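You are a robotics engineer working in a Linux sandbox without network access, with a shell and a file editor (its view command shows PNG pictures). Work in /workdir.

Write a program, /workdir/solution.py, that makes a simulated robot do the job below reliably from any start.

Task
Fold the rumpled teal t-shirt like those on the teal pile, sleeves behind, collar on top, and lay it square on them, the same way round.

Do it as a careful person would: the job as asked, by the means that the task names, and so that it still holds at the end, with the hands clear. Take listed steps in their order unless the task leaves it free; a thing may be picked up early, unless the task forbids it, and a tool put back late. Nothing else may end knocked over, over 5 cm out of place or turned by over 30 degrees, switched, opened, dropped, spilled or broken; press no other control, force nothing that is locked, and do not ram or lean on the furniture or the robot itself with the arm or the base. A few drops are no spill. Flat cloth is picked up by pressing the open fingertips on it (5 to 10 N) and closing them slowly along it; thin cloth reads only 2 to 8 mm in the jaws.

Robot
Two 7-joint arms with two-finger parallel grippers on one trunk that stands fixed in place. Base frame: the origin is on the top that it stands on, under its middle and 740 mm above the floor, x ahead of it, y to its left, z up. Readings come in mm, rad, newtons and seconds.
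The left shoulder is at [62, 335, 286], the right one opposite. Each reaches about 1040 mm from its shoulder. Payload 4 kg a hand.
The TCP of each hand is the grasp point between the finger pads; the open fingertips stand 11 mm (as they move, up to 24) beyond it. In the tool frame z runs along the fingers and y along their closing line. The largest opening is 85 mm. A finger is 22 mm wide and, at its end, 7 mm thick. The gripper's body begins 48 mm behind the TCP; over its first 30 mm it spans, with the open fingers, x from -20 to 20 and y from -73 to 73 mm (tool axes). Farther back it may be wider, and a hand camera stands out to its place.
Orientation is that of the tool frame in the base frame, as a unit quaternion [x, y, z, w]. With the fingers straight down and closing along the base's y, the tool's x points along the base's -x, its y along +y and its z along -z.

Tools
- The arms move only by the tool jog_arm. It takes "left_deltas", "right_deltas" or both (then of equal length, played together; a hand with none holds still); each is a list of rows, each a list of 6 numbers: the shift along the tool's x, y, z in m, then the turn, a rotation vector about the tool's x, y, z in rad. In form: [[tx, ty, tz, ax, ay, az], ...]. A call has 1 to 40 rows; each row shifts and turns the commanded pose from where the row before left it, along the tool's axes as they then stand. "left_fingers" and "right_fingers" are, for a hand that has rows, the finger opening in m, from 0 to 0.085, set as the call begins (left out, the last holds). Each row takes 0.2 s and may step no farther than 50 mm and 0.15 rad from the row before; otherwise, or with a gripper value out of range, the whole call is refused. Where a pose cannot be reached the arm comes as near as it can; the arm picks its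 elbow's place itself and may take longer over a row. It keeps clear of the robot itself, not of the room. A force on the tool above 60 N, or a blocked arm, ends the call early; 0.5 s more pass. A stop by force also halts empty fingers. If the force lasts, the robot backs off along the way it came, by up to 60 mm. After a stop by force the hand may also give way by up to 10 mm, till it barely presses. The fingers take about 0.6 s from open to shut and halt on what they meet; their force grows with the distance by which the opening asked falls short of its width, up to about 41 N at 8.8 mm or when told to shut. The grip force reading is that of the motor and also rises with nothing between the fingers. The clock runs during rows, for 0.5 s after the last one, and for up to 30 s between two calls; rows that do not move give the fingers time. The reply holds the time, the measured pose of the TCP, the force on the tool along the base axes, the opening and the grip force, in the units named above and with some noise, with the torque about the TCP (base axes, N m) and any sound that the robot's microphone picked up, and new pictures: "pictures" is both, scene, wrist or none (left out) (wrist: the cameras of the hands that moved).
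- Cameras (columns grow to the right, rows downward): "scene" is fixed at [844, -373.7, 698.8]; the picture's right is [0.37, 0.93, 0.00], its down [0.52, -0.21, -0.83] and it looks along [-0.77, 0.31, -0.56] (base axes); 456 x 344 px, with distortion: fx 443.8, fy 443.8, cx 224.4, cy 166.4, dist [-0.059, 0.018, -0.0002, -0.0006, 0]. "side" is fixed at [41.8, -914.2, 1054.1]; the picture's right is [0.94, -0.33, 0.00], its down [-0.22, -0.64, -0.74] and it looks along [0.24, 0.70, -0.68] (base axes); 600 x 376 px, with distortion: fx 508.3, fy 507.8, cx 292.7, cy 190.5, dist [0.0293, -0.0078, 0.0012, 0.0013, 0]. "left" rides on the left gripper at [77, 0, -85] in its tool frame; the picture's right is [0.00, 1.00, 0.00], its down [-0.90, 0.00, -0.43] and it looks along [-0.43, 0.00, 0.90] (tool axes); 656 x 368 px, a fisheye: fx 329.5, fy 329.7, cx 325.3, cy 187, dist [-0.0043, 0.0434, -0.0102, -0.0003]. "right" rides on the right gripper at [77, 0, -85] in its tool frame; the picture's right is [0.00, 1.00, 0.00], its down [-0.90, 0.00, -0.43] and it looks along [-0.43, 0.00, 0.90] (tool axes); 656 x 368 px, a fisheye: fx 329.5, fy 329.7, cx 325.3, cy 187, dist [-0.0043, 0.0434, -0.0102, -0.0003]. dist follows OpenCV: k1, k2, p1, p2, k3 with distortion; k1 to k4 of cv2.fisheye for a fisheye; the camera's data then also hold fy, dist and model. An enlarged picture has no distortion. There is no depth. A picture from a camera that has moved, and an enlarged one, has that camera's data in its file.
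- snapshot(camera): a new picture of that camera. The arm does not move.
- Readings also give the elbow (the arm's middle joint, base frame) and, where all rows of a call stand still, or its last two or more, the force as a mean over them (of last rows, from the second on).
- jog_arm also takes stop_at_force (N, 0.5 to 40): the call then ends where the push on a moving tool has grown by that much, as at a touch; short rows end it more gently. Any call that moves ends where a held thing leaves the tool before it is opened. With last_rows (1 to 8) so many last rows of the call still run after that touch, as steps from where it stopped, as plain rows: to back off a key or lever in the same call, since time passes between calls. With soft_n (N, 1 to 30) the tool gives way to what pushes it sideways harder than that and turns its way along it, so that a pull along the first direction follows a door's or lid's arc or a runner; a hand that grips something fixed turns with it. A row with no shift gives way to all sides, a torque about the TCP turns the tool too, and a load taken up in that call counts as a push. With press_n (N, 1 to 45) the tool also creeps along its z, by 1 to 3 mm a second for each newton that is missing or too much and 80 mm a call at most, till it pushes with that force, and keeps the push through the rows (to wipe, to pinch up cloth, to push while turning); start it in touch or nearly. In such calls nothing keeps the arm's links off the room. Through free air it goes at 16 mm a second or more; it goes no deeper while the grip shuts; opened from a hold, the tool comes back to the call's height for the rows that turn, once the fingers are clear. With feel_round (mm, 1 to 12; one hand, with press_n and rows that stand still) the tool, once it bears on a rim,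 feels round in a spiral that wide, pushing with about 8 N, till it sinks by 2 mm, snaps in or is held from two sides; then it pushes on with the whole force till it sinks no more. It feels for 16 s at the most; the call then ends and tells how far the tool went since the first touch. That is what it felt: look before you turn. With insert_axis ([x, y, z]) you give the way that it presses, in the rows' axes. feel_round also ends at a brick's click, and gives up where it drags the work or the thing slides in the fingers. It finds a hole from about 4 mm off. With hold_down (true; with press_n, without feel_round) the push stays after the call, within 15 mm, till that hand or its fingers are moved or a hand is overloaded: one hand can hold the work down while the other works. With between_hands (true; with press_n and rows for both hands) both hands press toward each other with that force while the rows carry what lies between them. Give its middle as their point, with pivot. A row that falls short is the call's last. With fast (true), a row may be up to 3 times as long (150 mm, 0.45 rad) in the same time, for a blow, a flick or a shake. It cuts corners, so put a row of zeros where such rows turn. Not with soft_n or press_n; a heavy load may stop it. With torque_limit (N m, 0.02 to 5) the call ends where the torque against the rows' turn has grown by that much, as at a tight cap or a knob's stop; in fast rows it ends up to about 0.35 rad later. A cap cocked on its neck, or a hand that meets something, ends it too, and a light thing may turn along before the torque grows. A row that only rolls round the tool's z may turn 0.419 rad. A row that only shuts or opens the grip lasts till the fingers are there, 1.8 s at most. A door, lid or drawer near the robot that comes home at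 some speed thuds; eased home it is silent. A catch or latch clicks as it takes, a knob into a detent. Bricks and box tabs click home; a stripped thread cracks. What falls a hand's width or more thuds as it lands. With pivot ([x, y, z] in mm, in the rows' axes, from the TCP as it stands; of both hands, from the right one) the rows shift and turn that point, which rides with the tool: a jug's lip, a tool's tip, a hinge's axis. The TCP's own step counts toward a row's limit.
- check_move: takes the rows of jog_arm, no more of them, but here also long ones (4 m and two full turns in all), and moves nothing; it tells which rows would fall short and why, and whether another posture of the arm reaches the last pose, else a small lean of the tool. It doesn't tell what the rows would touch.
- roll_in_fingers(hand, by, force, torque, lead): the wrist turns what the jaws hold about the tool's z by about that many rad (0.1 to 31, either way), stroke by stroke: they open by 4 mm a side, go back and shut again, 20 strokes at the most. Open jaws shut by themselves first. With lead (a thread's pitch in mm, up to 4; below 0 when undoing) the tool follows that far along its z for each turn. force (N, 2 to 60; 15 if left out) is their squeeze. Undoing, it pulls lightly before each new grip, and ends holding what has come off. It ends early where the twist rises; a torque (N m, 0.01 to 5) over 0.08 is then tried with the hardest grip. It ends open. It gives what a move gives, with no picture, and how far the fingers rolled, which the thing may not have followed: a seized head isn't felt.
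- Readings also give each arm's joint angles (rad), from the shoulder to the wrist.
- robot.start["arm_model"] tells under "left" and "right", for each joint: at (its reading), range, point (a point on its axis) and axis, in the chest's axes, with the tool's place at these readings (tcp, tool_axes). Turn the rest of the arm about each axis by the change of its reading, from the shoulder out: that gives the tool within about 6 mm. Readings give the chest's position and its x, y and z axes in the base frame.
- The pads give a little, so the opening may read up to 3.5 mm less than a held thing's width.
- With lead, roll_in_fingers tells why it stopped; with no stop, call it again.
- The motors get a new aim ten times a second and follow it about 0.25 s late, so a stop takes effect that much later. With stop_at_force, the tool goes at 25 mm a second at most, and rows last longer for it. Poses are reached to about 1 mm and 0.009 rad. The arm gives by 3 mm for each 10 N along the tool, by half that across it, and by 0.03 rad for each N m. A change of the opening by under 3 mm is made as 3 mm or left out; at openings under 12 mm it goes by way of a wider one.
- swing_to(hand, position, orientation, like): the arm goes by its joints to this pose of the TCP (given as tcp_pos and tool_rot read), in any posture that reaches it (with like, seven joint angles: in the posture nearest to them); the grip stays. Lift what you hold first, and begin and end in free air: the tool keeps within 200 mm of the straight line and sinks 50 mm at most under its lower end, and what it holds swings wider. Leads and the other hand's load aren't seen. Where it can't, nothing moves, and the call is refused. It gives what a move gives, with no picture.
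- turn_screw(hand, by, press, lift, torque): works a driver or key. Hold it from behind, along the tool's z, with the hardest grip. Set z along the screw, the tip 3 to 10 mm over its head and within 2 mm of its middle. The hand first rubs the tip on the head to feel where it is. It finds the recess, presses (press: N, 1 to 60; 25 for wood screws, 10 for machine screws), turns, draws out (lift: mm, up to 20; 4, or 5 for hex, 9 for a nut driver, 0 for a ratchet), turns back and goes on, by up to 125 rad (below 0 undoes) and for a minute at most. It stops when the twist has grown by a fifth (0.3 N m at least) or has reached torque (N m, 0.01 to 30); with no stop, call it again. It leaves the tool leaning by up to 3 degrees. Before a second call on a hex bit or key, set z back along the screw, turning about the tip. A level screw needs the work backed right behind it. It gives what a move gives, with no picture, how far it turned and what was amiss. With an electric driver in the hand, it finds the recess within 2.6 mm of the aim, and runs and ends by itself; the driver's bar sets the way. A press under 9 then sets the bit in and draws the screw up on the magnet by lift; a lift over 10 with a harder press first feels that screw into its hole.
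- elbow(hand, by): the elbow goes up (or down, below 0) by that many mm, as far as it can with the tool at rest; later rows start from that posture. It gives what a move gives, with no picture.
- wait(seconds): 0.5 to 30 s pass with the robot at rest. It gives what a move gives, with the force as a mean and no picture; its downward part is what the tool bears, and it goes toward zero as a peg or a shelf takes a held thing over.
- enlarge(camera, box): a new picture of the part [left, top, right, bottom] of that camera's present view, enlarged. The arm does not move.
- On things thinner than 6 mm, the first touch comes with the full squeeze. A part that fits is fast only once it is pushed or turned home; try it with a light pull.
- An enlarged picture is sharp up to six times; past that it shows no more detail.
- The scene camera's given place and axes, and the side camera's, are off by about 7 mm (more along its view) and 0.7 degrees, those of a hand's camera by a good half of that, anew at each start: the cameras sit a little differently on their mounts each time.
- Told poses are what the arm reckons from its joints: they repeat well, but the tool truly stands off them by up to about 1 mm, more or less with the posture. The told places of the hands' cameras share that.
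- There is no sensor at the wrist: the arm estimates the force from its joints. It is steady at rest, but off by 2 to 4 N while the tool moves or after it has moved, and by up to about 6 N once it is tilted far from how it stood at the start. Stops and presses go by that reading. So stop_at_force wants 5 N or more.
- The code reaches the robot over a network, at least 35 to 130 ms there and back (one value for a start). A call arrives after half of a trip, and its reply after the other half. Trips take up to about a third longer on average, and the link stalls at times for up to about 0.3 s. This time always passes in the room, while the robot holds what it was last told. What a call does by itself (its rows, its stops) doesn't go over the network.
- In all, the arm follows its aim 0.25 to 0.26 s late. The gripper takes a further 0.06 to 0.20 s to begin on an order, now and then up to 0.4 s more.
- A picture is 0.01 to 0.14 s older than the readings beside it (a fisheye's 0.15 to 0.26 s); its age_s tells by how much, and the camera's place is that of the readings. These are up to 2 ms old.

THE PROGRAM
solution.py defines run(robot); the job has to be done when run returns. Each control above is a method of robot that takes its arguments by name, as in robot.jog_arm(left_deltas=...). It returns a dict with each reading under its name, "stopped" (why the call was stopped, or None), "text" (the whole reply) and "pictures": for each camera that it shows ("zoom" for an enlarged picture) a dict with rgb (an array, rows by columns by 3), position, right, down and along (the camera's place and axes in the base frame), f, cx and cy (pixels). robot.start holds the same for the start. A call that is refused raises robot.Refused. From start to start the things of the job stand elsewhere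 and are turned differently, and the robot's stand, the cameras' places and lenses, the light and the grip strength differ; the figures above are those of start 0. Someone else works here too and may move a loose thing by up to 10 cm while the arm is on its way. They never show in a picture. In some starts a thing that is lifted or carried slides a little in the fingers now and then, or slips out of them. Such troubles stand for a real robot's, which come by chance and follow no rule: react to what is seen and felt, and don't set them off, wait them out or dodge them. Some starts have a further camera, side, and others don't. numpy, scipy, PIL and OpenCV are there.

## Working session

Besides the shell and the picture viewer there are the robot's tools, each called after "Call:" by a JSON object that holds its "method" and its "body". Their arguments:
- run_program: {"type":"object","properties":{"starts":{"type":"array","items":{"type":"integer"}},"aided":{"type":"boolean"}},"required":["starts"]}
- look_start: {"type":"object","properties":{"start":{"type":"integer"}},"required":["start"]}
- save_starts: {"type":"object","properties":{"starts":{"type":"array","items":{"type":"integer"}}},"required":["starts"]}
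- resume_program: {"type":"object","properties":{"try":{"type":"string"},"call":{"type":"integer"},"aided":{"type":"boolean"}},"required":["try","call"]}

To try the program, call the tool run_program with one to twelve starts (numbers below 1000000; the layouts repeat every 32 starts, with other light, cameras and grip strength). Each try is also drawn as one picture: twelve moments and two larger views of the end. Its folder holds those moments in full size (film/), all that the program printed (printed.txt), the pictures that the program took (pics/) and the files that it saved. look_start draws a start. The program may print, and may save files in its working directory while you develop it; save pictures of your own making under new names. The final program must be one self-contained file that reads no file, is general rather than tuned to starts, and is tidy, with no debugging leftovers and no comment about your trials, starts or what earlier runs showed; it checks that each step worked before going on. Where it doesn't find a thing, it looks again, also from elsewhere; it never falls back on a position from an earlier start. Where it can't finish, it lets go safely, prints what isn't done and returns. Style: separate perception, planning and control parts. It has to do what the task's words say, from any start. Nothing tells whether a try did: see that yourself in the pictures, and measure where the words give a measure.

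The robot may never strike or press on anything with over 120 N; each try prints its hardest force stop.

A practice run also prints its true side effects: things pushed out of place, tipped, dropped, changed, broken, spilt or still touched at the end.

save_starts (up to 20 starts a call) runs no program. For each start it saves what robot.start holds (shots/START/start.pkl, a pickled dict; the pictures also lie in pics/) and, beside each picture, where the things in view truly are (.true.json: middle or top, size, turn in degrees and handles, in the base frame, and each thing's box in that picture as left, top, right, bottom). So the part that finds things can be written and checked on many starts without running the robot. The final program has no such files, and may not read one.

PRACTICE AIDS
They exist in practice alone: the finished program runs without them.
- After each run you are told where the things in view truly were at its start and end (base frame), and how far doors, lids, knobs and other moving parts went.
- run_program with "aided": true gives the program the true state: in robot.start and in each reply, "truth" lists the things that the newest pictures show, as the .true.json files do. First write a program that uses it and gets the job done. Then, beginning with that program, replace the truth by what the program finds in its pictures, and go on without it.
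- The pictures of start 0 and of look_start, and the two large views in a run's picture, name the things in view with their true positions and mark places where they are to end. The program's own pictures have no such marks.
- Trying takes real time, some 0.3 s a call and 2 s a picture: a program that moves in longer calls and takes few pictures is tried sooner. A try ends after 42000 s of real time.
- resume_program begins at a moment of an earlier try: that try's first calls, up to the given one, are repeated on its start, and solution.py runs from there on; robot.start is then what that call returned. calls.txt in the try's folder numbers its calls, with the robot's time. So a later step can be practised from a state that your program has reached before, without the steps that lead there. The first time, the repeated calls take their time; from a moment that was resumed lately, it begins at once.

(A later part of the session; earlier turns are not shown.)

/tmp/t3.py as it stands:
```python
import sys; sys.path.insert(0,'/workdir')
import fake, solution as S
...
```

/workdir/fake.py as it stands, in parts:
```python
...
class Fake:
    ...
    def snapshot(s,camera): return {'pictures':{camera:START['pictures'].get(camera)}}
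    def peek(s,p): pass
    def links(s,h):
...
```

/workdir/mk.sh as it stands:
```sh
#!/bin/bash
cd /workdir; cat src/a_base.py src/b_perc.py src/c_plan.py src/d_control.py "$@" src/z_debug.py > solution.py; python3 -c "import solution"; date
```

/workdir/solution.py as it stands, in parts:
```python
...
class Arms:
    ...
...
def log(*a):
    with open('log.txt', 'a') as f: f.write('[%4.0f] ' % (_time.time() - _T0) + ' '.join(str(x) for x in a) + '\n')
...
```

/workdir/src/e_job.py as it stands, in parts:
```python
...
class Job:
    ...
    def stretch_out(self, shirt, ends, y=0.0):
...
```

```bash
    """Where a line from a point inside the cloth leaves it."""
    line = np.asarray(inside) + np.outer(np.arange(0.0, 300.0), out)
    return line[np.argmax(patch.depth(line) < 0)]


def outward_at(patch, end):
    return unit(end - patch.points[np.linalg.norm(patch.points - end, axis=1) < 45].mean(0))


def edge_grasp(edge, out, bite=22.0, opening=32.0):
    """A pinch across an edge, with the inner pad that far inside it."""
    return Grasp(edge + (opening / 2 - bite) * out, out, opening)


def by_hand(grasps):
    """Gives the grasp farther to the left to the left hand."""
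    return dict(zip(HANDS, sorted(grasps, key=lambda grasp: -grasp.spot[1])))


def heap_grasps(patch, table_edge):
    """Pinches at the tips of a heap, first those far from its middle with little cloth round them."""
    def standing_out(end):
        around = (np.linalg.norm(patch.points - end, axis=1) < 50).sum() * CELL ** 2
        return np.linalg.norm(end - patch.centre) - around / 25

    ends = sorted((end for end in patch.outline[::2] if end[0] < table_edge - 12), key=standing_out)
    while ends:
        tip, out = ends[-1], outward_at(patch, ends[-1])
        yield Grasp(tip - 16.0 * out, perp(out), 45.0)
        ends = [end for end in ends if np.linalg.norm(end - tip) > 60]


def hem_grasps(patch, corners):
    """Pinches across the hem, just inside its two corners."""
    along, grasps = unit(corners[1] - corners[0]), []
    for corner, outward in zip(corners, (-along, along)):
        side = edge_point(patch, corner - 40 * outward + 16 * perp(along), outward)
        hem = edge_point(patch, side - 14 * outward, -perp(along))
        grasps.append(edge_grasp(hem + 2 * outward, -perp(along), *((22, 32), (17, 28))[VARIANT % 2]))
    return grasps


def flap_edges(patch, layout, hand, crease, table_edge):
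    """Where sleeve and hem corner still stand out past the crease on that hand's side, by the hand to take them."""
    out = SIDE[hand] * layout.across
    upper = patch.outline[(layout.local(patch.outline)[:, 1] > layout.length - 182)
                          & (patch.outline[:, 0] < table_edge - 15)]
    if len(upper) == 0:
        raise Setback("the shirt no longer lies open")
    tip = upper[(upper @ out).argmax()]
    edges = {hand: edge_point(patch, tip - 6 * layout.along - 30 * out, out),
             OTHER[hand]: edge_point(patch, layout.place(SIDE[hand] * 60, 30), out)}
    return {h: edge for h, edge in edges.items() if (edge - layout.origin) @ out > crease + 34}


def arc(start, end, height):
    """Poses on half an ellipse from start to end."""
    return [shifted(start + (end - start) * (1 - np.cos(a)) / 2, z=height * np.sin(a))
            for a in np.radians(np.arange(20, 181, 20))]


E
cat > src/d_control.py <<'E'
# ------------------------------------------------------------------ control

QUICK = dict(fast=True, step=90.0)
PINCH_FORCE = 7.0
EMPTY_JAWS, BOTH_HALVES = 0.3, 7.0


class Arms:
    """Moves both hands through poses given in the base frame."""

    def __init__(self, robot, reach):
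        self.robot, self.reach = robot, reach
        self.state = dict(robot.start)
        self.aim = {h: self.measured(h) for h in HANDS}
        self.opening = {h: self.width(h) for h in HANDS}

    def measured(self, hand):
        position = np.array(self.state[hand + "_tcp_pos"], float)
        turn = Rot.from_quat(self.state[hand + "_tool_rot"])
        along = turn.apply([0, 0, 1])
        lean = unit(along[:2]) * np.degrees(np.arccos(np.clip(-along[2], -1, 1)))
        upright = Rot.from_rotvec([lean[1], -lean[0], 0.0], degrees=True).inv() * turn
        return self.reach.unwound(hand, pose(position, position[2], heading(upright.apply([1, 0, 0])), lean))[0]

    def width(self, hand):
        return self.state[hand + "_grip_width"]

    def poses(self, hands=HANDS):
        return {h: self.aim[h] for h in hands}

    def span(self):
        """The middle between both hands' fingertips, and their distance."""
        left, right = (tip_of(self.aim[h])[:2] for h in HANDS)
        return (left + right) / 2, np.linalg.norm(left - right)

    def move(self, *stops, step=48.0, fingers=None, settle=0, **options):
        """Goes through the stops, each a dict of poses by hand, all hands in step; tells whether it arrived."""
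        turn = 0.3 if options.get("fast") else 0.135
        paths = {h: [self.aim[h]] for h in HANDS if any(h in stop for stop in stops)}
        for stop in stops:
            legs = {h: (path[-1], self.reach.eased(h, stop[h]) if h in stop else path[-1]) for h, path in paths.items()}
            rows = 1
            for a, b in legs.values():
                angle = np.radians(np.linalg.norm((b - a)[3:])) * 1.05
                rows = max(rows, int(np.ceil(max(np.linalg.norm((b - a)[:3]) / step, angle / turn))))
            while any(self._widest_turn(a, b, rows) > turn * 1.08 for a, b in legs.values()):
                rows += 1
            for h, (a, b) in legs.items():
                paths[h] += list(np.linspace(a, b, rows + 1)[1:])
        return self._play({h: path[1:] + path[-1:] * settle for h, path in paths.items()}, fingers, options)

    def stay(self, hands, fingers, rows=1, **options):
        return self._play({h: [self.aim[h]] * rows for h in hands}, fingers, options)

    @staticmethod
    def _widest_turn(a, b, rows):
        turns = [rotation(p) for p in np.linspace(a, b, rows + 1)]
        return max((p.inv() * q).magnitude() for p, q in zip(turns, turns[1:]))

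    def _play(self, paths, fingers, options):
        if DRY: paths = {h: [shifted(p, z=max(0, 135 * np.clip((520 - p[1]) / 250, 0, 1) - p[2])) for p in path] for h, path in paths.items()}; options = {k: v for k, v in options.items() if k == 'fast'}  #D
        for first in range(0, max(map(len, paths.values()), default=0), 40):
            call = dict(options)
            for hand, path in paths.items():
                call[hand + "_deltas"] = [self._row(hand, p) for p in path[first:first + 40]]
                if fingers is not None:
                    call[hand + "_fingers"], self.opening[hand] = fingers / 1000.0, fingers
            self.state.update(self.robot.jog_arm(**call))
            if not all([self._arrived(hand, "press_n" in options) for hand in paths]):
                return False
        return True

    def _row(self, hand, p):
        back, shift = rotation(self.aim[hand]).inv(), p[:3] - self.aim[hand][:3]
        self.aim[hand] = p
        return np.r_[back.apply(shift) / 1000.0, (back * rotation(p)).as_rotvec()].tolist()

    def _arrived(self, hand, pressing):
        now, stopped = self.measured(hand), self.state["stopped"]
        off = np.linalg.norm(now[:3] - self.aim[hand][:3])
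        askew = (rotation(now).inv() * rotation(self.aim[hand])).magnitude()
        if pressing or stopped or off > 8.0 or askew > 0.06 or f"{hand} hand out of reach" in self.state["text"]:
            self.aim[hand] = now
        return not stopped and (pressing or off < 15.0)

    def swing(self, hand, p, roll=0.0):
        """Takes the arm to the pose with its elbow up, or turned outward by a roll below 0."""
        p = self.reach.eased(hand, p)
        plain = np.radians([roll - SIDE[hand] * self.reach.bearing(hand, p), 12, roll, 86, 0, 80, 0]).tolist()
        self.state.update(self.robot.swing_to(hand=hand, position=p[:3].tolist(), like=plain,
                                              orientation=rotation(p).as_quat().tolist()))
        self.aim[hand] = self.measured(hand)

    def get_ready(self, swing=False):
        """Brings both arms forward with their elbows up."""
        ready = {h: pose((440, SIDE[h] * 200), 320, 0) for h in HANDS}
        swing = swing or not self.move(ready, **QUICK)
        for hand in HANDS:
            if swing or abs(np.degrees(self.state[hand + "_joint angles"][2])) > 22:
                self.swing(hand, ready[hand])


class Eyes:
    """Takes pictures with the hand cameras and keeps what is known of the table."""

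    def __init__(self, robot, arms):
        self.robot, self.arms = robot, arms
        self.mount = {h: np.zeros(6) for h in HANDS}
        self.edge = self.pile = None

    def pictures_from(self, poses):
        if not self.arms.move(poses, fingers=85, settle=2, **QUICK):
            for hand, p in poses.items():
                self.arms.swing(hand, p)
        return [remounted(self.robot.snapshot(camera=h)["pictures"][h], self.mount[h]) for h in poses]

    def survey(self):
        """Learns how the cameras sit, where the table ends and where the pile lies."""
        for hand in sorted(HANDS, key=lambda h: -SIDE[h] * self.arms.aim[h][1]):
            self.arms.swing(hand, parked(hand))
        rounds = [{"left": pose((230, 600), 480, 0, (15, 0)), "right": pose((330, -150), 300, 120)},
                  {"left": pose((280, 560), 330, 100, (0, 10)), "right": pose((300, -130), 450, -80, (0, -10))},
                  {"left": pose((330, 250), 300, -120), "right": pose((330, -250), 280, 0)},
                  {h: lookout(h) for h in HANDS}]
        views = [view for poses in rounds for view in zip(poses, self.pictures_from(poses))]
        if find_table_edge([picture for _, picture in views[-2:]]) is None:
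            views += zip(HANDS, self.pictures_from({h: shifted(lookout(h), (110, 0), -60) for h in HANDS}))
        self.edge = find_table_edge([picture for _, picture in views[-2:]])
        if self.edge is None:
            raise Setback("the table's edge was not found")
        self.mount = calibrate(views, self.edge)
        self.edge = find_table_edge([remounted(picture, self.mount[h]) for h, picture in views[-2:]]) or self.edge
        self.locate_pile(remounted(views[0][1], self.mount["left"]))
        log('edge', self.edge, 'mount', {h: (m * [1, 1, 1, 1000, 1000, 1000]).round(1).tolist() for h, m in self.mount.items()})  #D

    def above(self, y):
        return self.pictures_from({"left": pose((230, y), 480, 0, (15, 0))})[0]

    def locate_pile(self, picture):
        for view in itertools.chain([picture], map(self.above, (450, 760))):
            pile = find_pile(view)
            if pile is not None:
                self.pile = pile.box()
                log('pile (array([%.1f, %.1f])' % tuple(self.pile.centre), self.pile)  #D
                return
        raise Setback("the teal pile was not found")

    def find_shirt(self, height=4.0):
        """The shirt on the table beside the pile, or None."""
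        zone = MAP_Y < self.pile.centre[1] - self.pile.width / 2 - 25
        for y in (150, 450):
            patches = find_patches(self.pictures_from({h: lookout(h, y) for h in HANDS}), height, zone)
            if patches:
                return patches[0]
        return None

    def look(self, height=4.0):
        shirt = self.find_shirt(height)
        if shirt is None:
            raise Setback("the shirt is not to be seen on the table")
        return shirt


class Fingers:
    """Pinches, carries and lets go of cloth, minding what the jaws read."""

    def __init__(self, arms):
        self.arms, self.misses = arms, 0

    def holding(self):
        return [h for h in HANDS if self.arms.opening[h] == 0 and self.arms.width(h) > EMPTY_JAWS]

    def pinch(self, grasps, prefer=None, swivel=90):
        arms = self.arms
        opening = max(grasp.opening for grasp in grasps.values()) + 10 * self.misses
        self._press_on({h: arms.reach.stance(h, grasp._replace(opening=opening), (prefer or {}).get(h, arms.aim[h][3]),
                                             swivel) for h, grasp in grasps.items()}, opening)
        arms.stay(grasps, 0, press_n=PINCH_FORCE)
        self._confirm(grasps, EMPTY_JAWS)

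    def pinch_sides(self, shirt, middle, angle, bite, thickness, least):
        """Pinches all plies at both side edges: the inner pads stay put while the outer ones sweep the table."""
        arms, bite = self.arms, bite + 5 * self.misses
        inward = {h: -SIDE[h] * perp(towards(angle)) for h in HANDS}
        spots = {h: edge_point(shirt, middle, -inward[h]) + bite * inward[h] for h in HANDS}

        def astride(opening):
            return {h: astride_pose(spots[h], inward[h], angle, opening, thickness + self.misses) for h in HANDS}

        self._press_on(astride(bite + 10), bite + 10)
        for opening in (bite - 6, 22):
            arms.move(astride(opening), fingers=opening, settle=1, press_n=PINCH_FORCE)
        arms.move(astride(12), fingers=0, settle=2, press_n=PINCH_FORCE)
        self._confirm(HANDS, least)

    def pinch_top(self, hand, spot):
        """Feels down to cloth of unknown height and pinches its top."""
        arms = self.arms
        arms.move({hand: pose(spot, 160, 60)}, fingers=50)
        arms.move({hand: pose(spot, 20, 60)}, step=10, stop_at_force=6.0)
        arms.stay([hand], 50, 3, press_n=PINCH_FORCE)
        arms.stay([hand], 0, press_n=PINCH_FORCE)
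        self._confirm([hand], EMPTY_JAWS)

    def _press_on(self, down, opening):
        arms = self.arms
        log('pinch', down)  #D
        if not (all(arms.reach.allows(h, p) for h, p in down.items())
                and arms.move(raised(down, 90), fingers=opening, **QUICK)
                and arms.move(raised(down, 20), raised(down, 5))):
            raise Setback("the cloth lies out of reach")
        arms.stay(down, opening, 3, press_n=PINCH_FORCE)

    def _confirm(self, hands, least):
        if DRY or all(self.arms.width(h) > least for h in hands):
            self.misses = 0
            return
        self.let_go(hands)
        self.misses = (self.misses + 1) % 3
        log('MISS', self.misses)  #D
        raise (Miss if self.misses else Setback)("the cloth could not be pinched")

    def carry(self, *stops, **options):
        holding = self.holding()
        arrived = self.arms.move(*stops, **options)
        if self.holding() != holding:
            raise Setback("the cloth slipped out of the fingers")
        if not arrived and "stop_at_force" not in options:
            raise Setback("the cloth could not be carried to its place")

    def let_go(self, hands, opening=45, slide=None):
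        """Opens, slides out from under the cloth by a shift for each hand, and rises."""
        arms = self.arms
        arms.stay(hands, opening)
        clear = {h: shifted(p, slide[h], slide[h][2]) if slide else p for h, p in arms.poses(hands).items()}
        arms.move(clear, raised(clear, 100))


E
cat > src/e_job.py <<'E'
# ---------------------------------------------------------------------- job

class Job:
    """Spreads the shirt face down, folds its sides in and its top over, and stacks it."""

    def __init__(self, robot):
        self.reach = Reach(robot.start)
        self.arms = Arms(robot, self.reach)
        self.eyes, self.fingers = Eyes(robot, self.arms), Fingers(self.arms)

    def peek(self, half=210):  #D
        self.arms.robot.peek((tip_of(self.arms.aim["left"]) + tip_of(self.arms.aim["right"])) / 2 - (0, 0, half / 2 - 70), half)  #D

    # ---- spreading

    def draw_out(self, shirt):
        """Takes a heap by one tip and trails it."""
        hands = ("left",) if shirt.centre[1] > 200 else ("right",)
        for grasp, hand in itertools.product(heap_grasps(shirt, self.eyes.edge), hands):
            if self.reach.allows(hand, self.reach.stance(hand, grasp, 0, 90)):
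                self.arms.move({OTHER[hand]: lookout(OTHER[hand], 560)}, **QUICK)
                self.fingers.pinch({hand: grasp})
                return self.trail(hand)
        raise Setback("the shirt lies out of reach")

    def trail(self, hand):
        """Hangs the shirt from one hand and lays it in a line, so that its farthest end trails."""
        def stop(y, z, yaw=60):
            return {hand: pose((300, -SIDE[hand] * y), z, -SIDE[hand] * yaw)}

        self.fingers.carry(raised(self.arms.poses([hand]), 120), stop(100, 500), stop(290, 640),
                           fast=True, step=70, settle=2)
        self.fingers.carry(stop(260, 540), stop(-270, 45, 30), fast=True, step=60)
        self.fingers.let_go([hand])

    def stretch_out(self, shirt, ends, y=0.0):
        """Lifts the shirt by two tips, draws them taut and drags it down onto the table."""
        arms, carry, edge = self.arms, self.fingers.carry, self.eyes.edge
        self.fingers.pinch(by_hand([edge_grasp(end, outward_at(shirt, end)) for end in ends]))
        span = max(arms.span()[1] - 10, 200.0)
        carry(raised(arms.poses(), 80), abreast((380, 0), 440, span, 30), settle=1, fast=True, step=70)
        carry(abreast((380, 0), 440, 570, 30), stop_at_force=6.0)
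        span = arms.span()[1] - 20
        log('span', span + 20)  #D
        if VARIANT // 2 % 2:
            way = ((edge + 45, 420), (edge + 40, 270), (160, 175))
        else:
            way = ((edge + 45, 420), (edge + 40, 190), (edge - 60, 160), (160, 170))
        carry(*[abreast((x, y), z, span, 30) for x, z in way], abreast((185, y), 55, span - 50, 30))
        self.fingers.let_go(HANDS)

    def lift_by_hem(self, grasps):
        """Hangs the shirt from both hem corners, square in front of the robot; returns their span."""
        left, right = (grasps[h].spot for h in HANDS)
        middle, span, turn = (left + right) / 2, np.linalg.norm(left - right) + 14, wrap(heading(left - right) - 90)
        log('hem span', span, 'turn', turn)  #D
        self.fingers.pinch(grasps, prefer={h: turn - SIDE[h] * 90 for h in HANDS}, swivel=30)
        self.fingers.carry(raised(self.arms.poses(), 40),
                           *[abreast(middle + t * ((400, 0) - middle), 100 + 420 * t, span, 90, turn * (1 - t))
                             for t in (0.25, 0.5, 0.75, 1)], settle=1)
        return span

    def lay_by_hem(self, grasps):
        """Draws the hanging shirt over the table's edge, hem first."""
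        span, edge = self.lift_by_hem(grasps), self.eyes.edge
        way = ((edge + 60, 500, 0), (edge + 50, 290, 0), (edge - 130, 200, 0), (180, 90, -15), (106, 37, -30))
        self.fingers.carry(*[abreast((x, 0), z, span, 90, lean=(lean, 0)) for x, z, lean in way])
        self.fingers.let_go(HANDS, 28, {h: (-35, 0, 0) for h in HANDS})

    def turn_by_hem(self, grasps):
        """Lays the shirt crosswise, half way to facing the other way."""
        span, x = self.lift_by_hem(grasps), self.eyes.edge - 190
        self.fingers.carry(*[abreast((380, -130 * t), 500, span, 90, -90 * t) for t in (0.25, 0.5, 0.75, 1)],
                           *[abreast((x, y), z, span, 90, -90) for y, z in ((-90, 290), (90, 90), (150, 34))])
        self.fingers.let_go(HANDS, 28, {h: (0, 25, 0) for h in HANDS})

    def spread(self, shirt, fussy):
        """Works until the shirt lies open, face down and hem toward the robot; returns it and its layout."""
        edge, state, face_up = self.eyes.edge, "heap", True
        hem_places = {"stretched": (edge - 60, 0), "restretched": (edge - 150, 60), "turned": (edge - 190, 160)}
        for _ in range(14):
            on_table = shirt.points[shirt.points[:, 0] < edge - 15]
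            hem = find_hem(shirt, hem_places[state]) if state in hem_places else None
            log('STATE', state, 'area', shirt.area, 'misfit %.1f' % fit_pattern(shirt, edge)[1], fit_pattern(shirt, edge)[0], 'hem', hem, 'print', len(shirt.print_points) * 4)  #D
            if state == "laid":
                layout, misfit = fit_pattern(shirt, edge)
                face_up = not shirt.shows_print()
                if face_up and misfit < (3.2 if fussy else 6.0):
                    return shirt, layout
            try:
                if hem is not None:
                    grasps = hem_grasps(shirt, hem)
                    left, right = grasps[::-1] if face_up else grasps
                    if unit(left.spot - right.spot)[1] > -0.4:
                        self.lay_by_hem({"left": left, "right": right})
                        state = "laid"
                    else:
                        self.turn_by_hem(by_hand(grasps))
                        state, face_up = "turned", False
                elif state in ("drawn", "laid"):
                    self.stretch_out(shirt, [farthest(on_table, (0, way)) for way in (1, -1)])
                    state = "stretched"
                elif state == "stretched":
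                    trailing = farthest(on_table, (1, 0))
                    end = max((farthest(on_table, (-0.5, way)) for way in (1, -1)),
                              key=lambda tip: np.linalg.norm(tip - trailing))
                    self.stretch_out(shirt, [trailing, end])
                    state = "restretched"
                else:
                    self.draw_out(shirt)
                    state, face_up = "drawn", True
            except Miss:
                pass
            except Setback as setback:
                log('SETBACK', setback)  #D
                self.recover()
                state = "heap"
            shirt = self.eyes.look()
        raise Setback("the shirt could not be spread")

    def recover(self):
        """Lays whatever is still held in the middle of the table and brings the arms back."""
        arms, holding = self.arms, self.fingers.holding()[:1]
        free = [h for h in HANDS if h not in holding]
        self.fingers.let_go(free)
        for hand in sorted(free, key=lambda h: -SIDE[h] * arms.aim[h][1]):
            arms.swing(hand, lookout(hand, 560))
        for hand in holding:
            arms.move(raised(arms.poses([hand]), max(350 - arms.aim[hand][2], 0)))
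            arms.swing(hand, pose((320, 0), 420, 0))
            self.trail(hand)
        arms.get_ready()

    # ---- folding

    def fold_side(self, hand, shirt, layout):
        """Folds that hand's side over the back; returns the shirt as it then lies."""
        arms, side = self.arms, SIDE[hand]
        out, crease = side * layout.across, self.eyes.pile.width / 2 - 8
        for _ in range(4):
            edges = flap_edges(shirt, layout, hand, crease, self.eyes.edge)
            log('FLAP', hand, edges)  #D
            if not edges:
                return shirt
            arms.get_ready()
            arms.move({hand: pose((420, side * 250), 300, 0), OTHER[hand]: pose((220, 0), 280, 0)}, **QUICK)
            try:
                self.fingers.pinch({h: edge_grasp(edge, out, 24) for h, edge in edges.items()},
                                   prefer=dict.fromkeys(HANDS, 0), swivel=15)
                paths = {}
                for h, edge in edges.items():
                    start, radius = arms.aim[h], (edge - layout.origin) @ out - crease - 24
                    end = self.reach.placed(h, edge - (2 * radius + 16) * out, 16, start[3])
                    paths[h] = arc(start, end, 0.7 * radius)
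                self.fingers.carry(*[dict(zip(paths, stop)) for stop in zip(*paths.values())])
                self.fingers.let_go(edges, 28, dict.fromkeys(edges, (*(-25 * out), 2)))
            except Miss:
                pass
            arms.move({hand: pose((400, side * 200), 300, 0), OTHER[hand]: pose((200, -side * 60), 300, 0)}, **QUICK)
            shirt = self.eyes.look()
        raise Setback("a side could not be folded in")

    def fold_over(self, shirt, layout):
        """Draws the strip clear of the trunk and turns its upper half over onto the lower one."""
        arms, edge, strip = self.arms, self.eyes.edge, shirt.box()
        collar = strip.local(layout.place(0, layout.length + 3))[1]
        held = min(collar - 62, strip.run_to(edge - 24) - strip.width / 2 * abs(strip.across[0]))
        radius = self.eyes.pile.length + 16 - (collar - held)
        log('STRIP', strip, 'fill', shirt.area / strip.width / strip.length, 'collar', collar, 'held', held, 'radius', radius)  #D
        arms.get_ready()
        self.fingers.pinch_sides(shirt, strip.place(0, held), strip.angle, 34, 4.0, 1.8)
        span = arms.span()[1] + (4, 12)[VARIANT // 6]
        lead = (0, 25, 0)[VARIANT % 3]
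        stops = [self.reach.flanking(strip.place(0, strip.run_to(edge - 18) + radius * np.cos(a)),
                                     22 + 0.8 * radius * np.sin(a), span, strip.angle, (52, 52), np.degrees(a) + lead * np.sin(a))
                 for a in np.radians(np.arange(0, 181, 20))]
        self.fingers.carry(raised(arms.poses(), 15), *stops, step=40)
        self.peek()  #D
        self.fingers.let_go(HANDS, 28, {h: (*(45 * SIDE[h] * strip.across), 14) for h in HANDS})
        arms.get_ready(swing=True)

    def stack(self, shirt, layout):
        """Carries the packet by both sides near its collar and draws it onto the pile."""
        arms, carry, packet, pile = self.arms, self.fingers.carry, shirt.box(), self.eyes.pile
        held = packet.length - min(175, layout.length - packet.length - 50)
        log('PACKET', packet, 'fill', shirt.area / packet.width / packet.length, 'held', held)  #D
        arms.get_ready()
        self.fingers.pinch_sides(shirt, packet.place(0, held), packet.angle, 44, 8.0, BOTH_HALVES)
        middle, span = arms.span()
        goal = pile.place(*packet.local(middle) + (0, (pile.length - packet.length) / 2))

        def stop(place, z, angle=pile.angle):
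            return self.reach.flanking(np.asarray(place), z, span + 4, angle, (30, 60))

        lane = self.eyes.edge - 100
        carry(raised(arms.poses(), 25), stop(middle + (20, 0), 100, packet.angle), stop((lane, middle[1]), 260), step=35)
        self.peek()  #D
        carry(stop((lane, goal[1] - 80), 260), stop(goal + 135 * pile.along, 260), step=35, settle=2)
        carry(*[stop(goal + ahead * pile.along, z) for ahead, z in ((115, 215), (60, 170), (15, 115), (0, 80))], step=25)
        self.fingers.let_go(HANDS, 32, {h: (*(45 * SIDE[h] * pile.across), 14) for h in HANDS})
        arms.move({"left": shifted(arms.aim["left"], z=50),
                   "right": self.reach.placed("right", pile.centre + (120, -200), 250, 0, (0, 50))})
        self.eyes.pictures_from({"left": pose(pile.centre + (0, -40), 350, 90, (0, 15)), "right": pose(pile.centre + (30, -290), 150, 90, (0, 68))})  #D
        arms.move({"right": parked("right")}, **QUICK)

    def insist(self, step, shirt, layout, height):
        """Repeats a step, with a fresh look, for as long as only its pinch misses."""
        while True:
            try:
                return step(shirt, layout)
            except Miss:
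                shirt = self.eyes.look(height)

    def fold_and_stack(self, fussy):
        eyes = self.eyes
        shirt, layout = self.spread(eyes.look(), fussy)
        for hand in HANDS:
            shirt = self.fold_side(hand, shirt, layout)
        self.insist(self.fold_over, shirt, layout, 4.0)
        eyes.locate_pile(eyes.above(eyes.pile.centre[1]))
        self.insist(self.stack, eyes.look(PACKET_HEIGHT), layout, PACKET_HEIGHT)
        top = find_pile(eyes.above(eyes.pile.centre[1]), PILE_HEIGHT + PACKET_HEIGHT + 4)
        log('FINAL', top.box(), 'fill', top.area / top.box().width / top.box().length, 'off', top.box().centre - eyes.pile.centre)  #D


def dry(job):  #D
    def poly(*pts):  #D
        m = np.zeros(MAP_POINTS.shape[:2], np.uint8); pts = np.array(pts + tuple((x, -y) for x, y in pts[::-1]))  #D
        cv2.fillPoly(m, [np.int32((pts - MAP_ORIGIN)[:, ::-1] / CELL)], 1); return Patch(m > 0, m < 0)  #D
    lay = Layout((50, 0), 0, 348, 482); job.eyes.look()  #D
    sh = poly((270, 270), (330, 270)); job.stretch_out(sh, [farthest(sh.points, (0, w)) for w in (1, -1)]); job.eyes.look()  #D
    sh = poly((150, 174), (440, 174)); job.turn_by_hem(by_hand(hem_grasps(sh, find_hem(sh, (420, 0))))); job.eyes.look()  #D
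    job.fold_over(poly((50, 103), (496, 103)), lay); job.eyes.look()  #D
    job.stack(poly((220, 103), (460, 103)), lay)  #D


DRY = False
def run(robot):
    global VARIANT; VARIANT = which(robot)  #D
    job = Job(robot)
    if RESUME: return resumed(job)  #D
    job.eyes.survey()
    if DRY: return dry(job)  #D
    try:
        job.fold_and_stack(True)
    except Setback as setback:
        log('SETBACK', setback)
        job.recover()
        job.eyes.find_shirt()
E
sed -i 's/S.Job.lookout/S.lookout/; s/j.edge=480.; j.pile=.*; return j/j.eyes.edge=480.; j.eyes.pile=S.Layout(np.array(pile,float)-(113,0),0,207,227); return j/' fake.py
sed -i 's/j.look=lambda:j.pictures_from({h: j.lookout(h)/j.eyes.look=lambda:j.eyes.pictures_from({h: S.lookout(h)/' /tmp/t3.py
python3 - <<'E'
s=open('rs.sh').read()
a=s.index("    job.edge = {e}"); b=s.index("    {sys.argv[2]}")
s=s[:a]+"""    eyes = job.eyes; eyes.edge = {e}; eyes.pile = Layout(np.array([{m.group(1)} - 113.5, {m.group(2)}]), 0.0, 207, 227); eyes.mount = {{h: np.array(v) for h, v in {M}.items()}}
    log('pile (array([%.1f, %.1f])' % tuple(eyes.pile.centre)); log('edge', eyes.edge, 'mount', {{h: (m * [1, 1, 1, 1000, 1000, 1000]).round(1).tolist() for h, m in eyes.mount.items()}})
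"""+s[b:]
open('rs.sh','w').write(s)
E
./mk.sh src/e_job.py; sed -i 's/^S.DRY=True/S.DRY=False; S.BOTH_HALVES=1/' /tmp/t3.py; python3 /tmp/t3.py 0 717 | cut -c1-220 | awk 'NR>5'
```

```text
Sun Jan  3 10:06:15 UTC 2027
6 rows 8 l [380. 258. 440.] q[52  2 41 81 -1 98 19] r [ 380. -258.  440.] q[52  2 41 81 -1 98 19] gap 364 pole 225 
7 rows 1 l [380. 285. 440.] q[49  1 43 82  0 98 23] r [ 380. -285.  440.] q[50  1 43 82  0 98 23] gap 420 pole 259 
8 rows 21 l [185. 250.  55.] q[ 63  33  40 143 -30  35  34] r [ 185. -250.   55.] q[ 63  33  41 143 -30  36  34] gap 162 pole 148 
9 rows 1 l [185. 250.  55.] q[ 63  33  40 143 -30  35  34] r [ 185. -250.   55.] q[ 63  33  41 143 -30  36  34] gap 162 pole 148 
10 rows 4 l [185. 250. 155.] q[ 81  13  57 136  -8  57  13] r [ 185. -250.  155.] q[ 81  13  57 136  -8  57  13] gap 162 pole 137 
11 rows 7 l [245. 150. 550.] q[ 95 -15  18  76  25 109 -67] r [ 245. -150.  550.] q[ 96 -15  19  76  25 109 -68] gap 181 pole 140 
12 rows 6 l [436. 163. 113.] q[162 -43 118 111  47  56  24] r [ 436. -164.  113.] q[161 -43 118 111  47  56  23] gap 117 pole 176 
13 rows 3 l [436. 163.  28.] q[168 -51 128 114  59  46  15] r [ 436. -164.   28.] q[168 -51 128 115  59  46  15] gap 117 pole 254 
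14 rows 3 l [436. 163.  28.] q[168 -51 128 114  59  46  15] r [ 436. -164.   28.] q[168 -51 128 115  59  46  15] gap 117 pole 254 
15 rows 1 l [436. 163.  28.] q[168 -51 128 114  59  46  15] r [ 436. -164.   28.] q[168 -51 128 115  59  46  15] gap 117 pole 254 
16 rows 14 l [400. 171. 520.] q[144 -17  92  63  21 108  47] r [ 400. -171.  520.] q[144 -17  91  63  21 108  47] gap 117 pole 254 
17 rows 29 l [461. 150.  34.] q[160 -78  94 109  80  82  93] r [119. 150.  34.] q[ 88  44   8  99  -9  38 -75] gap 90 pole 24 {'left': (19, (6, [487.0, 73.0, 500.0], np.float64(0.04)), (24, [461.0, 30.0, 157.0], np.float
18 rows 1 l [461. 150.  34.] q[160 -78  94 109  80  82  93] r [119. 150.  34.] q[ 88  44   8  99  -9  38 -75] gap 90 pole 24 
19 rows 4 l [461. 175. 134.] q[155 -69  85 106  68  89  98] r [119. 175. 134.] q[ 89  37  10  89  -7  55 -77] gap 67 pole 19 
20 rows 14 l [245. 150. 550.] q[ 97 -15  19  76  25 109 -68] r [ 245. -150.  550.] q[ 91 -14  16  76  24 108 -66] gap 55 pole 29 
21 rows 4 l [440. 200. 320.] q[ 70  24  76  91 -23  84   7] r [ 440. -200.  320.] q[ 68  22  71  91 -21  82   4] gap 205 pole 143 
22 rows 3 l [456.  94. 114.] q[ 27  32  -1 102  -5  44 -25] r [456. -96. 114.] q[ 27  32  -1 102  -5  44 -24] gap 73 pole 255 
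23 rows 3 l [456.  94.  29.] q[ 27  41  -2 106  -6  31 -23] r [456. -96.  29.] q[ 27  41  -2 106  -6  31 -23] gap 73 pole 255 
24 rows 3 l [456.  94.  29.] q[ 27  41  -2 106  -6  31 -23] r [456. -96.  29.] q[ 27  41  -2 106  -6  31 -23] gap 74 pole 255 
25 rows 2 l [456.  87.  26.] q[ 25  42  -4 106  -7  29 -22] r [456. -89.  26.] q[ 25  42  -4 106  -7  29 -22] gap 63 pole 257 
26 rows 2 l [456.  84.  26.] q[ 24  42  -5 106  -8  28 -21] r [456. -86.  26.] q[ 23  42  -5 107  -8  28 -20] gap 61 pole 259 
27 rows 3 l [456.  81.  26.] q[ 18  42 -10 108 -10  25 -16] r [456. -83.  26.] q[ 18  42 -10 108 -10  25 -16] gap 62 pole 263 
28 rows 34 l [300.  95.  38.] q[-31  63 -46 139  58  -7 125] r [300. -97.  38.] q[-31  63 -47 139  58  -6 125] gap 63 pole 234 Traceback (most recent call last):
  File "/tmp/t3.py", line 4, in <module>
    j=fake.job(int(sys.argv[1]),(245,float(sys.argv[2]))); j.eyes.look=lambda:j.eyes.pictures_from({h: S.lookout(h) for h in S.HANDS}); S.dry(j)
                                                                                                                                        ~~~~~^^^
  File "/workdir/solution.py", line 988, in dry
    job.fold_over(poly((50, 103), (496, 103)), lay); job.eyes.look()  #D
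    ~~~~~~~~~~~~~^^^^^^^^^^^^^^^^^^^^^^^^^^^^^^^^^^
  File "/workdir/solution.py", line 933, in fold_over
    self.peek()  #D
    ~~~~~~~~~^^
  File "/workdir/solution.py", line 767, in peek
    self.arms.robot.peek((tip_of(self.arms.aim["left"]) + tip_of(self.arms.aim["right"])) / 2 - (0, 0, half / 2 - 70), half)  #D
    ~~~~~~~~~~~~~~~~~~~~^^^^^^^^^^^^^^^^^^^^^^^^^^^^^^^^^^^^^^^^^^^^^^^^^^^^^^^^^^^^^^^^^^^^^^^^^^^^^^^^^^^^^^^^^^^^^^^^^^^^
TypeError: Fake.peek() takes 2 positional arguments but 3 were given
```

```bash
cd /workdir && sed -i 's/def peek(s,p): pass/def peek(s,p,h): pass/' fake.py && python3 - <<'E'
s=open('src/e_job.py').read()
s=s.replace("self.stretch_out(shirt, [trailing, end])","self.stretch_out(shirt, [trailing, end], np.sign(end[1] - trailing[1]))")
s=s.replace("def stretch_out(self, shirt, ends, y=0.0):","def stretch_out(self, shirt, ends, aside=0.0):")
s=s.replace("""        log('span', span + 20)  #D
""","""        y = aside * np.clip(270 - span / 2, 0, 90)
        log('span', span + 20)  #D
""")
s=s.replace("edge - 190","edge - 184")
s=s.replace("""            try:
                if hem is not None:""","""            try:
                self.arms.get_ready()
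                if hem is not None:""")
open('src/e_job.py','w').write(s)
E
./mk.sh src/e_job.py; python3 /tmp/t3.py 0 717 | cut -c1-220 | awk 'NR>28'; grep -h "\] pile" runs/018_start{?,??}/log.txt | cut -c8-40 | tr '\n' ' '; sed -i 's/^DRY = False/DRY = True/' solution.py
```

```text
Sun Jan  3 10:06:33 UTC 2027
29 rows 1 l [300.  95.  38.] q[-31  63 -46 139  58  -7 125] r [300. -97.  38.] q[-31  63 -47 139  58  -6 125] gap 148 pole 234 
30 rows 4 l [300. 140. 152.] q[-57  66 -87 137  44  29 125] r [ 300. -142.  152.] q[-57  66 -87 137  44  30 125] gap 238 pole 260 
31 rows 6 l [245. 150. 550.] q[ 35 -14 -17  75  10 103 -48] r [ 245. -150.  550.] q[ 35 -14 -17  75  10 103 -48] gap 181 pole 140 
32 rows 4 l [440. 200. 320.] q[ 25  13   8  89  -2  78 -17] r [ 440. -200.  320.] q[ 25  13   8  89  -2  78 -17] gap 205 pole 202 
33 rows 4 l [286.  89. 114.] q[ 40  18  -2 129 -11  28 -32] r [286. -91. 114.] q[ 39  18  -2 129 -11  28 -32] gap 71 pole 220 
34 rows 3 l [286.  89.  29.] q[ 37  33  -6 133 -14   9 -28] r [286. -91.  29.] q[ 36  33  -6 134 -14   9 -27] gap 71 pole 220 
35 rows 3 l [286.  89.  29.] q[ 37  33  -6 133 -14   9 -28] r [286. -91.  29.] q[ 36  33  -6 134 -14   9 -27] gap 71 pole 220 
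36 rows 2 l [286.  83.  27.] q[ 32  34 -11 134 -15   6 -26] r [286. -85.  27.] q[ 31  34 -11 135 -15   6 -25] gap 62 pole 220 
37 rows 2 l [286.  77.  28.] q[ 20  36 -22 137 -15  -1 -22] r [286. -79.  28.] q[ 19  36 -22 137 -15  -1 -21] gap 63 pole 221 
38 rows 4 l [286.  76.  27.] q[  4  42 -34 139 -10  -7 -19] r [286. -78.  27.] q[  4  42 -34 140 -10  -7 -18] gap 69 pole 224 
39 rows 12 l [380.  80. 281.] q[-35  18 -64 110 -14  49 -18] r [380. -91. 272.] q[-56  55 -87 124  -4  28 -13] gap 75 pole 227 
40 rows 24 l [324. 794. 282.] q[-83  52 -49  45  19 105  48] r [325. 626. 268.] q[ 65  74 -26  24 -15  19 -45] gap 120 pole 140 
41 rows 10 l [191. 798. 101.] q[-95  65 -44  58  26  96  58] r [191. 627.  92.] q[ 75  79 -16  34 -13   9 -58] gap 44 pole 86 
42 rows 1 l [191. 798. 101.] q[-95  65 -44  58  26  96  58] r [191. 627.  92.] q[ 75  79 -16  34 -13   9 -58] gap 44 pole 86 
43 rows 4 l [191. 843. 215.] q[-92  60 -45  42  25 109  62] r [191. 582. 206.] q[ 73  62 -14  52 -16   8 -58] gap 37 pole 99 
44 rows 5 l [191. 843. 265.] q[-94  53 -47  45  25 107  61] r [366. 499. 265.] q[ 58  59 -16  41 -14  37 -53] gap 83 pole 116 
45 rows 8 l [246. 677. 350.] q[-91   4 -38  97  12  68 -40] r [276. 427. 150.] q[ 44  62 -37  91  21 -26  21] gap 133 pole 184 
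46 rows 10 r [ 400. -330.  450.] q[-65 -16 -43  92 -18  81  21] gap 140 pole 138 
pile (array([242.7, 619.3]), 0.39 pile (array([244., 521.]), -0.033 pile (array([244.9, 716.9]), -0.1 pile (array([243.4, 617. ]), 0.00 pile (array([243.6, 618. ]), 0.0, pile (array([245. , 618.9]), -0.1 pile (array([244. , 617.4]), -0.0 pile (array([245., 717.]), -0.038 pile (array([245. , 666.9]), -0.0 pile (array([244.8, 717. ]), 0.0, pile (array([244.3, 521. ]), -0.0 pile (array([245.2, 618. ]), 0.0, 
```

```bash
cd /workdir && sed -i 's/        arms.move({"right": parked("right")}, \*\*QUICK)/        arms.swing("right", parked("right"))/' src/e_job.py && ./mk.sh src/e_job.py && cat > st.sh <<'E'
#!/bin/bash
# st.sh RUN : one-line story of each try
for d in $(ls -d runs/$1_start* | sort -t t -k3 -n); do echo -n "${d#runs/*_start}: "; grep -E "STATE|SETBACK| span|MISS|STRIP|PACKET|FINAL|FLAP|FLAW" $d/log.txt | sed -E 's/^\[ *[0-9]*\] //; s/STATE laid area ([0-9]+)[0-9]{3}\.0 misfit ([0-9.]+) <o \[ *([-0-9]+).* ang ([-0-9.]+) w ([0-9]+) len ([0-9]+).* print ([0-9]+)/LAID(a\1 m\2 x\3 \4° \5x\6 p\7)/; s/STATE ([a-zA-Z]{2})[a-z]* area.*/\1/; s/hem span ([0-9]+).* turn (-?[0-9]+).*/h\1,\2/; s/span ([0-9]+).*/s\1/; s/SETBACK (.*)/X[\1]/; s/FLAP.*\{\}//; s/FLAP (.).*/F\1/; s/(STRIP|PACKET|FINAL) <.* ang ([-0-9.]+) w ([0-9]+) len ([0-9]+)> fill 0(\...)[0-9]*/\1(\2° \3x\4 \5)/; s/ collar.*//; s/ held.*//' | tr '\n' ' ' | tr -s ' '; echo; done
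E
chmod +x st.sh
```

```text
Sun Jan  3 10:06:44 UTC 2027
```

Call:
{"method": "run_program", "body": {"starts": [0,1,2,3,4,5,6,7,8,9,10,11], "aided": true}}

```text
start 0: the program ran to its end; ended at 256 s after 127 calls; force stops 0; side effects: none; picture: runs/021_start0/film.png
truly, at the start (base frame, mm): teal t-shirt middle [222.0, -108.0, 33.0], its own corners (two of the hem, then the upper outer ends) [[233.0, -58.0, 35.0], [249.0, -77.0, 1.0], [227.0, -148.0, 1.0], [163.0, -3.0, 11.0]], the middle of its top edge [160.0, -121.0, 2.0], 17% lying open
truly, at the end (base frame, mm): teal t-shirt middle [240.0, 624.0, 79.0], its own corners (two of the hem, then the upper outer ends) [[123.0, 570.0, 72.0], [133.0, 634.0, 77.0], [279.0, 641.0, 75.0], [255.0, 585.0, 79.0]], the middle of its top edge [138.0, 629.0, 77.0], 26% lying open; folded teal t-shirt middle [244.0, 617.0, 52.0], turned 90.0 degrees; folded teal t-shirt middle [239.0, 622.0, 31.0], turned 91.0 degrees

start 1: the program ran to its end; ended at 259 s after 128 calls; force stops 0; side effects: none; picture: runs/021_start1/film.png
truly, at the start (base frame, mm): teal t-shirt middle [268.0, -201.0, 33.0], its own corners (two of the hem, then the upper outer ends) [[305.0, -166.0, 35.0], [308.0, -191.0, 1.0], [250.0, -237.0, 1.0], [278.0, -81.0, 11.0]], the middle of its top edge [209.0, -177.0, 2.0], 17% lying open
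truly, at the end (base frame, mm): teal t-shirt middle [243.0, 520.0, 78.0], its own corners (two of the hem, then the upper outer ends) [[130.0, 469.0, 75.0], [135.0, 556.0, 76.0], [281.0, 562.0, 71.0], [264.0, 458.0, 72.0]], the middle of its top edge [169.0, 525.0, 68.0], 27% lying open; folded teal t-shirt middle [245.0, 517.0, 52.0], turned 90.0 degrees; folded teal t-shirt middle [240.0, 523.0, 31.0], turned 91.0 degrees

start 2: the program ran to its end; ended at 254 s after 127 calls; force stops 0; side effects: none; picture: runs/021_start2/film.png
truly, at the start (base frame, mm): teal t-shirt middle [246.0, -10.0, 33.0], its own corners (two of the hem, then the upper outer ends) [[266.0, 37.0, 35.0], [279.0, 16.0, 1.0], [245.0, -51.0, 1.0], [206.0, 103.0, 11.0]], the middle of its top edge [183.0, -13.0, 2.0], 17% lying open
truly, at the end (base frame, mm): teal t-shirt middle [241.0, 725.0, 79.0], its own corners (two of the hem, then the upper outer ends) [[129.0, 680.0, 71.0], [138.0, 769.0, 69.0], [258.0, 783.0, 71.0], [260.0, 679.0, 72.0]], the middle of its top edge [128.0, 723.0, 65.0], 27% lying open; folded teal t-shirt middle [245.0, 717.0, 52.0], turned 90.0 degrees

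start 3: the program ran to its end; ended at 255 s after 128 calls; force stops 0; side effects: none; picture: runs/021_start3/film.png
truly, at the start (base frame, mm): teal t-shirt middle [266.0, -59.0, 33.0], its own corners (two of the hem, then the upper outer ends) [[281.0, -9.0, 35.0], [296.0, -29.0, 1.0], [269.0, -99.0, 1.0], [214.0, 49.0, 11.0]], the middle of its top edge [204.0, -68.0, 2.0], 17% lying open
truly, at the end (base frame, mm): teal t-shirt middle [250.0, 623.0, 79.0], its own corners (two of the hem, then the upper outer ends) [[134.0, 569.0, 75.0], [122.0, 660.0, 76.0], [287.0, 623.0, 78.0], [281.0, 601.0, 71.0]], the middle of its top edge [165.0, 633.0, 70.0], 27% lying open; folded teal t-shirt middle [245.0, 617.0, 52.0], turned 90.0 degrees; folded teal t-shirt middle [240.0, 623.0, 31.0], turned 91.0 degrees

start 4: the program ran to its end; ended at 301 s after 153 calls; force stops 0; side effects: none; picture: runs/021_start4/film.png
truly, at the start (base frame, mm): teal t-shirt middle [229.0, -99.0, 33.0], its own corners (two of the hem, then the upper outer ends) [[269.0, -66.0, 35.0], [270.0, -91.0, 1.0], [209.0, -134.0, 1.0], [247.0, 20.0, 11.0]], the middle of its top edge [172.0, -71.0, 2.0], 18% lying open
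truly, at the end (base frame, mm): teal t-shirt middle [251.0, 623.0, 79.0], its own corners (two of the hem, then the upper outer ends) [[141.0, 562.0, 75.0], [142.0, 647.0, 74.0], [267.0, 661.0, 73.0], [268.0, 592.0, 72.0]], the middle of its top edge [136.0, 631.0, 70.0], 28% lying open; folded teal t-shirt middle [245.0, 618.0, 52.0], turned 90.0 degrees; folded teal t-shirt middle [240.0, 623.0, 31.0], turned 91.0 degrees

start 5: the program crashed; ended at 250 s after 126 calls; force stops 0; side effects: none; picture: runs/021_start5/film.png
truly, at the start (base frame, mm): teal t-shirt middle [323.0, -72.0, 33.0], its own corners (two of the hem, then the upper outer ends) [[339.0, -23.0, 35.0], [353.0, -43.0, 1.0], [325.0, -112.0, 1.0], [274.0, 38.0, 11.0]], the middle of its top edge [260.0, -79.0, 2.0], 18% lying open
truly, at the end (base frame, mm): teal t-shirt middle [250.0, 624.0, 76.0], its own corners (two of the hem, then the upper outer ends) [[129.0, 553.0, 71.0], [130.0, 655.0, 72.0], [283.0, 646.0, 68.0], [265.0, 575.0, 68.0]], the middle of its top edge [143.0, 635.0, 69.0], 28% lying open; folded teal t-shirt middle [244.0, 616.0, 52.0], turned 90.0 degrees; folded teal t-shirt middle [239.0, 622.0, 31.0], turned 91.0 degrees; folded teal t-shirt middle [237.0, 618.0, 10.0], turned 89.0 degrees
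Traceback (most recent call last):
  File "solution.py", line 1054, in run
    _run(_Spy(robot))
    ~~~~^^^^^^^^^^^^^
  File "solution.py", line 1002, in run
    job.fold_and_stack(True)
    ~~~~~~~~~~~~~~~~~~^^^^^^
  File "solution.py", line 978, in fold_and_stack
    self.insist(self.stack, eyes.look(PACKET_HEIGHT), layout, PACKET_HEIGHT)
    ~~~~~~~~~~~^^^^^^^^^^^^^^^^^^^^^^^^^^^^^^^^^^^^^^^^^^^^^^^^^^^^^^^^^^^^^
  File "solution.py", line 967, in insist
    return step(shirt, layout)
  File "solution.py", line 961, in stack
    arms.swing("right", parked("right"))
    ~~~~~~~~~~^^^^^^^^^^^^^^^^^^^^^^^^^^
  File "solution.py", line 607, in swing
    self.state.update(self.robot.swing_to(hand=hand, position=p[:3].tolist(), like=plain,
                      ~~~~~~~~~~~~~~~~~~~^^^^^^^^^^^^^^^^^^^^^^^^^^^^^^^^^^^^^^^^^^^^^^^^
  File "solution.py", line 1039, in call
    rep = f(**kw); s.n += 1
Refused: it found no way there; nothing moved

start 6: the program ran to its end; ended at 298 s after 150 calls; force stops 0; side effects: none; picture: runs/021_start6/film.png
truly, at the start (base frame, mm): teal t-shirt middle [307.0, -50.0, 33.0], its own corners (two of the hem, then the upper outer ends) [[332.0, -5.0, 35.0], [342.0, -28.0, 1.0], [300.0, -90.0, 1.0], [281.0, 67.0, 11.0]], the middle of its top edge [244.0, -44.0, 2.0], 17% lying open
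truly, at the end (base frame, mm): teal t-shirt middle [341.0, -13.0, 14.0], its own corners (two of the hem, then the upper outer ends) [[218.0, -37.0, 11.0], [225.0, 21.0, 16.0], [367.0, 19.0, 10.0], [366.0, -49.0, 7.0]], the middle of its top edge [239.0, 2.0, 16.0], 27% lying open

start 7: the program ran to its end; ended at 295 s after 142 calls; force stops 0; side effects: none; picture: runs/021_start7/film.png
truly, at the start (base frame, mm): teal t-shirt middle [270.0, -49.0, 33.0], its own corners (two of the hem, then the upper outer ends) [[289.0, -1.0, 35.0], [302.0, -23.0, 1.0], [270.0, -90.0, 1.0], [228.0, 63.0, 11.0]], the middle of its top edge [207.0, -53.0, 2.0], 18% lying open
truly, at the end (base frame, mm): teal t-shirt middle [248.0, 730.0, 79.0], its own corners (two of the hem, then the upper outer ends) [[148.0, 690.0, 67.0], [145.0, 751.0, 71.0], [251.0, 793.0, 71.0], [269.0, 692.0, 72.0]], the middle of its top edge [132.0, 730.0, 64.0], 28% lying open; folded teal t-shirt middle [245.0, 717.0, 52.0], turned 90.0 degrees; folded teal t-shirt middle [240.0, 723.0, 31.0], turned 91.0 degrees

start 8: the program ran to its end; ended at 259 s after 128 calls; force stops 0; side effects: none; picture: runs/021_start8/film.png
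truly, at the start (base frame, mm): teal t-shirt middle [257.0, 18.0, 33.0], its own corners (two of the hem, then the upper outer ends) [[291.0, 57.0, 35.0], [296.0, 32.0, 1.0], [242.0, -20.0, 1.0], [256.0, 138.0, 11.0]], the middle of its top edge [197.0, 37.0, 2.0], 18% lying open
truly, at the end (base frame, mm): teal t-shirt middle [243.0, 671.0, 79.0], its own corners (two of the hem, then the upper outer ends) [[131.0, 624.0, 69.0], [134.0, 708.0, 70.0], [276.0, 699.0, 74.0], [272.0, 626.0, 84.0]], the middle of its top edge [130.0, 663.0, 67.0], 27% lying open; folded teal t-shirt middle [245.0, 667.0, 52.0], turned 90.0 degrees; folded teal t-shirt middle [240.0, 673.0, 31.0], turned 91.0 degrees

start 9: the program ran to its end; ended at 404 s after 204 calls; force stops 0; side effects: none; picture: runs/021_start9/film.png
truly, at the start (base frame, mm): teal t-shirt middle [219.0, 62.0, 33.0], its own corners (two of the hem, then the upper outer ends) [[250.0, 104.0, 35.0], [257.0, 80.0, 1.0], [208.0, 23.0, 1.0], [207.0, 182.0, 11.0]], the middle of its top edge [157.0, 75.0, 2.0], 18% lying open
truly, at the end (base frame, mm): teal t-shirt middle [343.0, -8.0, 16.0], its own corners (two of the hem, then the upper outer ends) [[219.0, -42.0, 10.0], [221.0, 8.0, 22.0], [382.0, 19.0, 7.0], [392.0, -36.0, 4.0]], the middle of its top edge [238.0, -10.0, 24.0], 25% lying open

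start 10: the program ran to its end; ended at 272 s after 139 calls; force stops 0; side effects: none; picture: runs/021_start10/film.png
truly, at the start (base frame, mm): teal t-shirt middle [267.0, -173.0, 33.0], its own corners (two of the hem, then the upper outer ends) [[278.0, -123.0, 35.0], [294.0, -141.0, 1.0], [273.0, -213.0, 1.0], [207.0, -69.0, 11.0]], the middle of its top edge [206.0, -187.0, 2.0], 17% lying open
truly, at the end (base frame, mm): teal t-shirt middle [248.0, 525.0, 79.0], its own corners (two of the hem, then the upper outer ends) [[130.0, 471.0, 73.0], [138.0, 543.0, 73.0], [261.0, 578.0, 82.0], [268.0, 475.0, 73.0]], the middle of its top edge [140.0, 523.0, 70.0], 26% lying open; folded teal t-shirt middle [245.0, 518.0, 52.0], turned 90.0 degrees; folded teal t-shirt middle [240.0, 524.0, 31.0], turned 91.0 degrees

start 11: the program ran to its end; ended at 269 s after 141 calls; force stops 0; side effects: none; picture: runs/021_start11/film.png
truly, at the start (base frame, mm): teal t-shirt middle [249.0, -121.0, 33.0], its own corners (two of the hem, then the upper outer ends) [[269.0, -73.0, 35.0], [282.0, -95.0, 1.0], [247.0, -161.0, 1.0], [211.0, -7.0, 11.0]], the middle of its top edge [186.0, -122.0, 2.0], 17% lying open
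truly, at the end (base frame, mm): teal t-shirt middle [246.0, 620.0, 79.0], its own corners (two of the hem, then the upper outer ends) [[127.0, 571.0, 63.0], [145.0, 659.0, 71.0], [276.0, 645.0, 67.0], [252.0, 591.0, 67.0]], the middle of its top edge [139.0, 621.0, 64.0], 27% lying open; folded teal t-shirt middle [245.0, 617.0, 52.0], turned 90.0 degrees; folded teal t-shirt middle [240.0, 623.0, 31.0], turned 91.0 degrees
```

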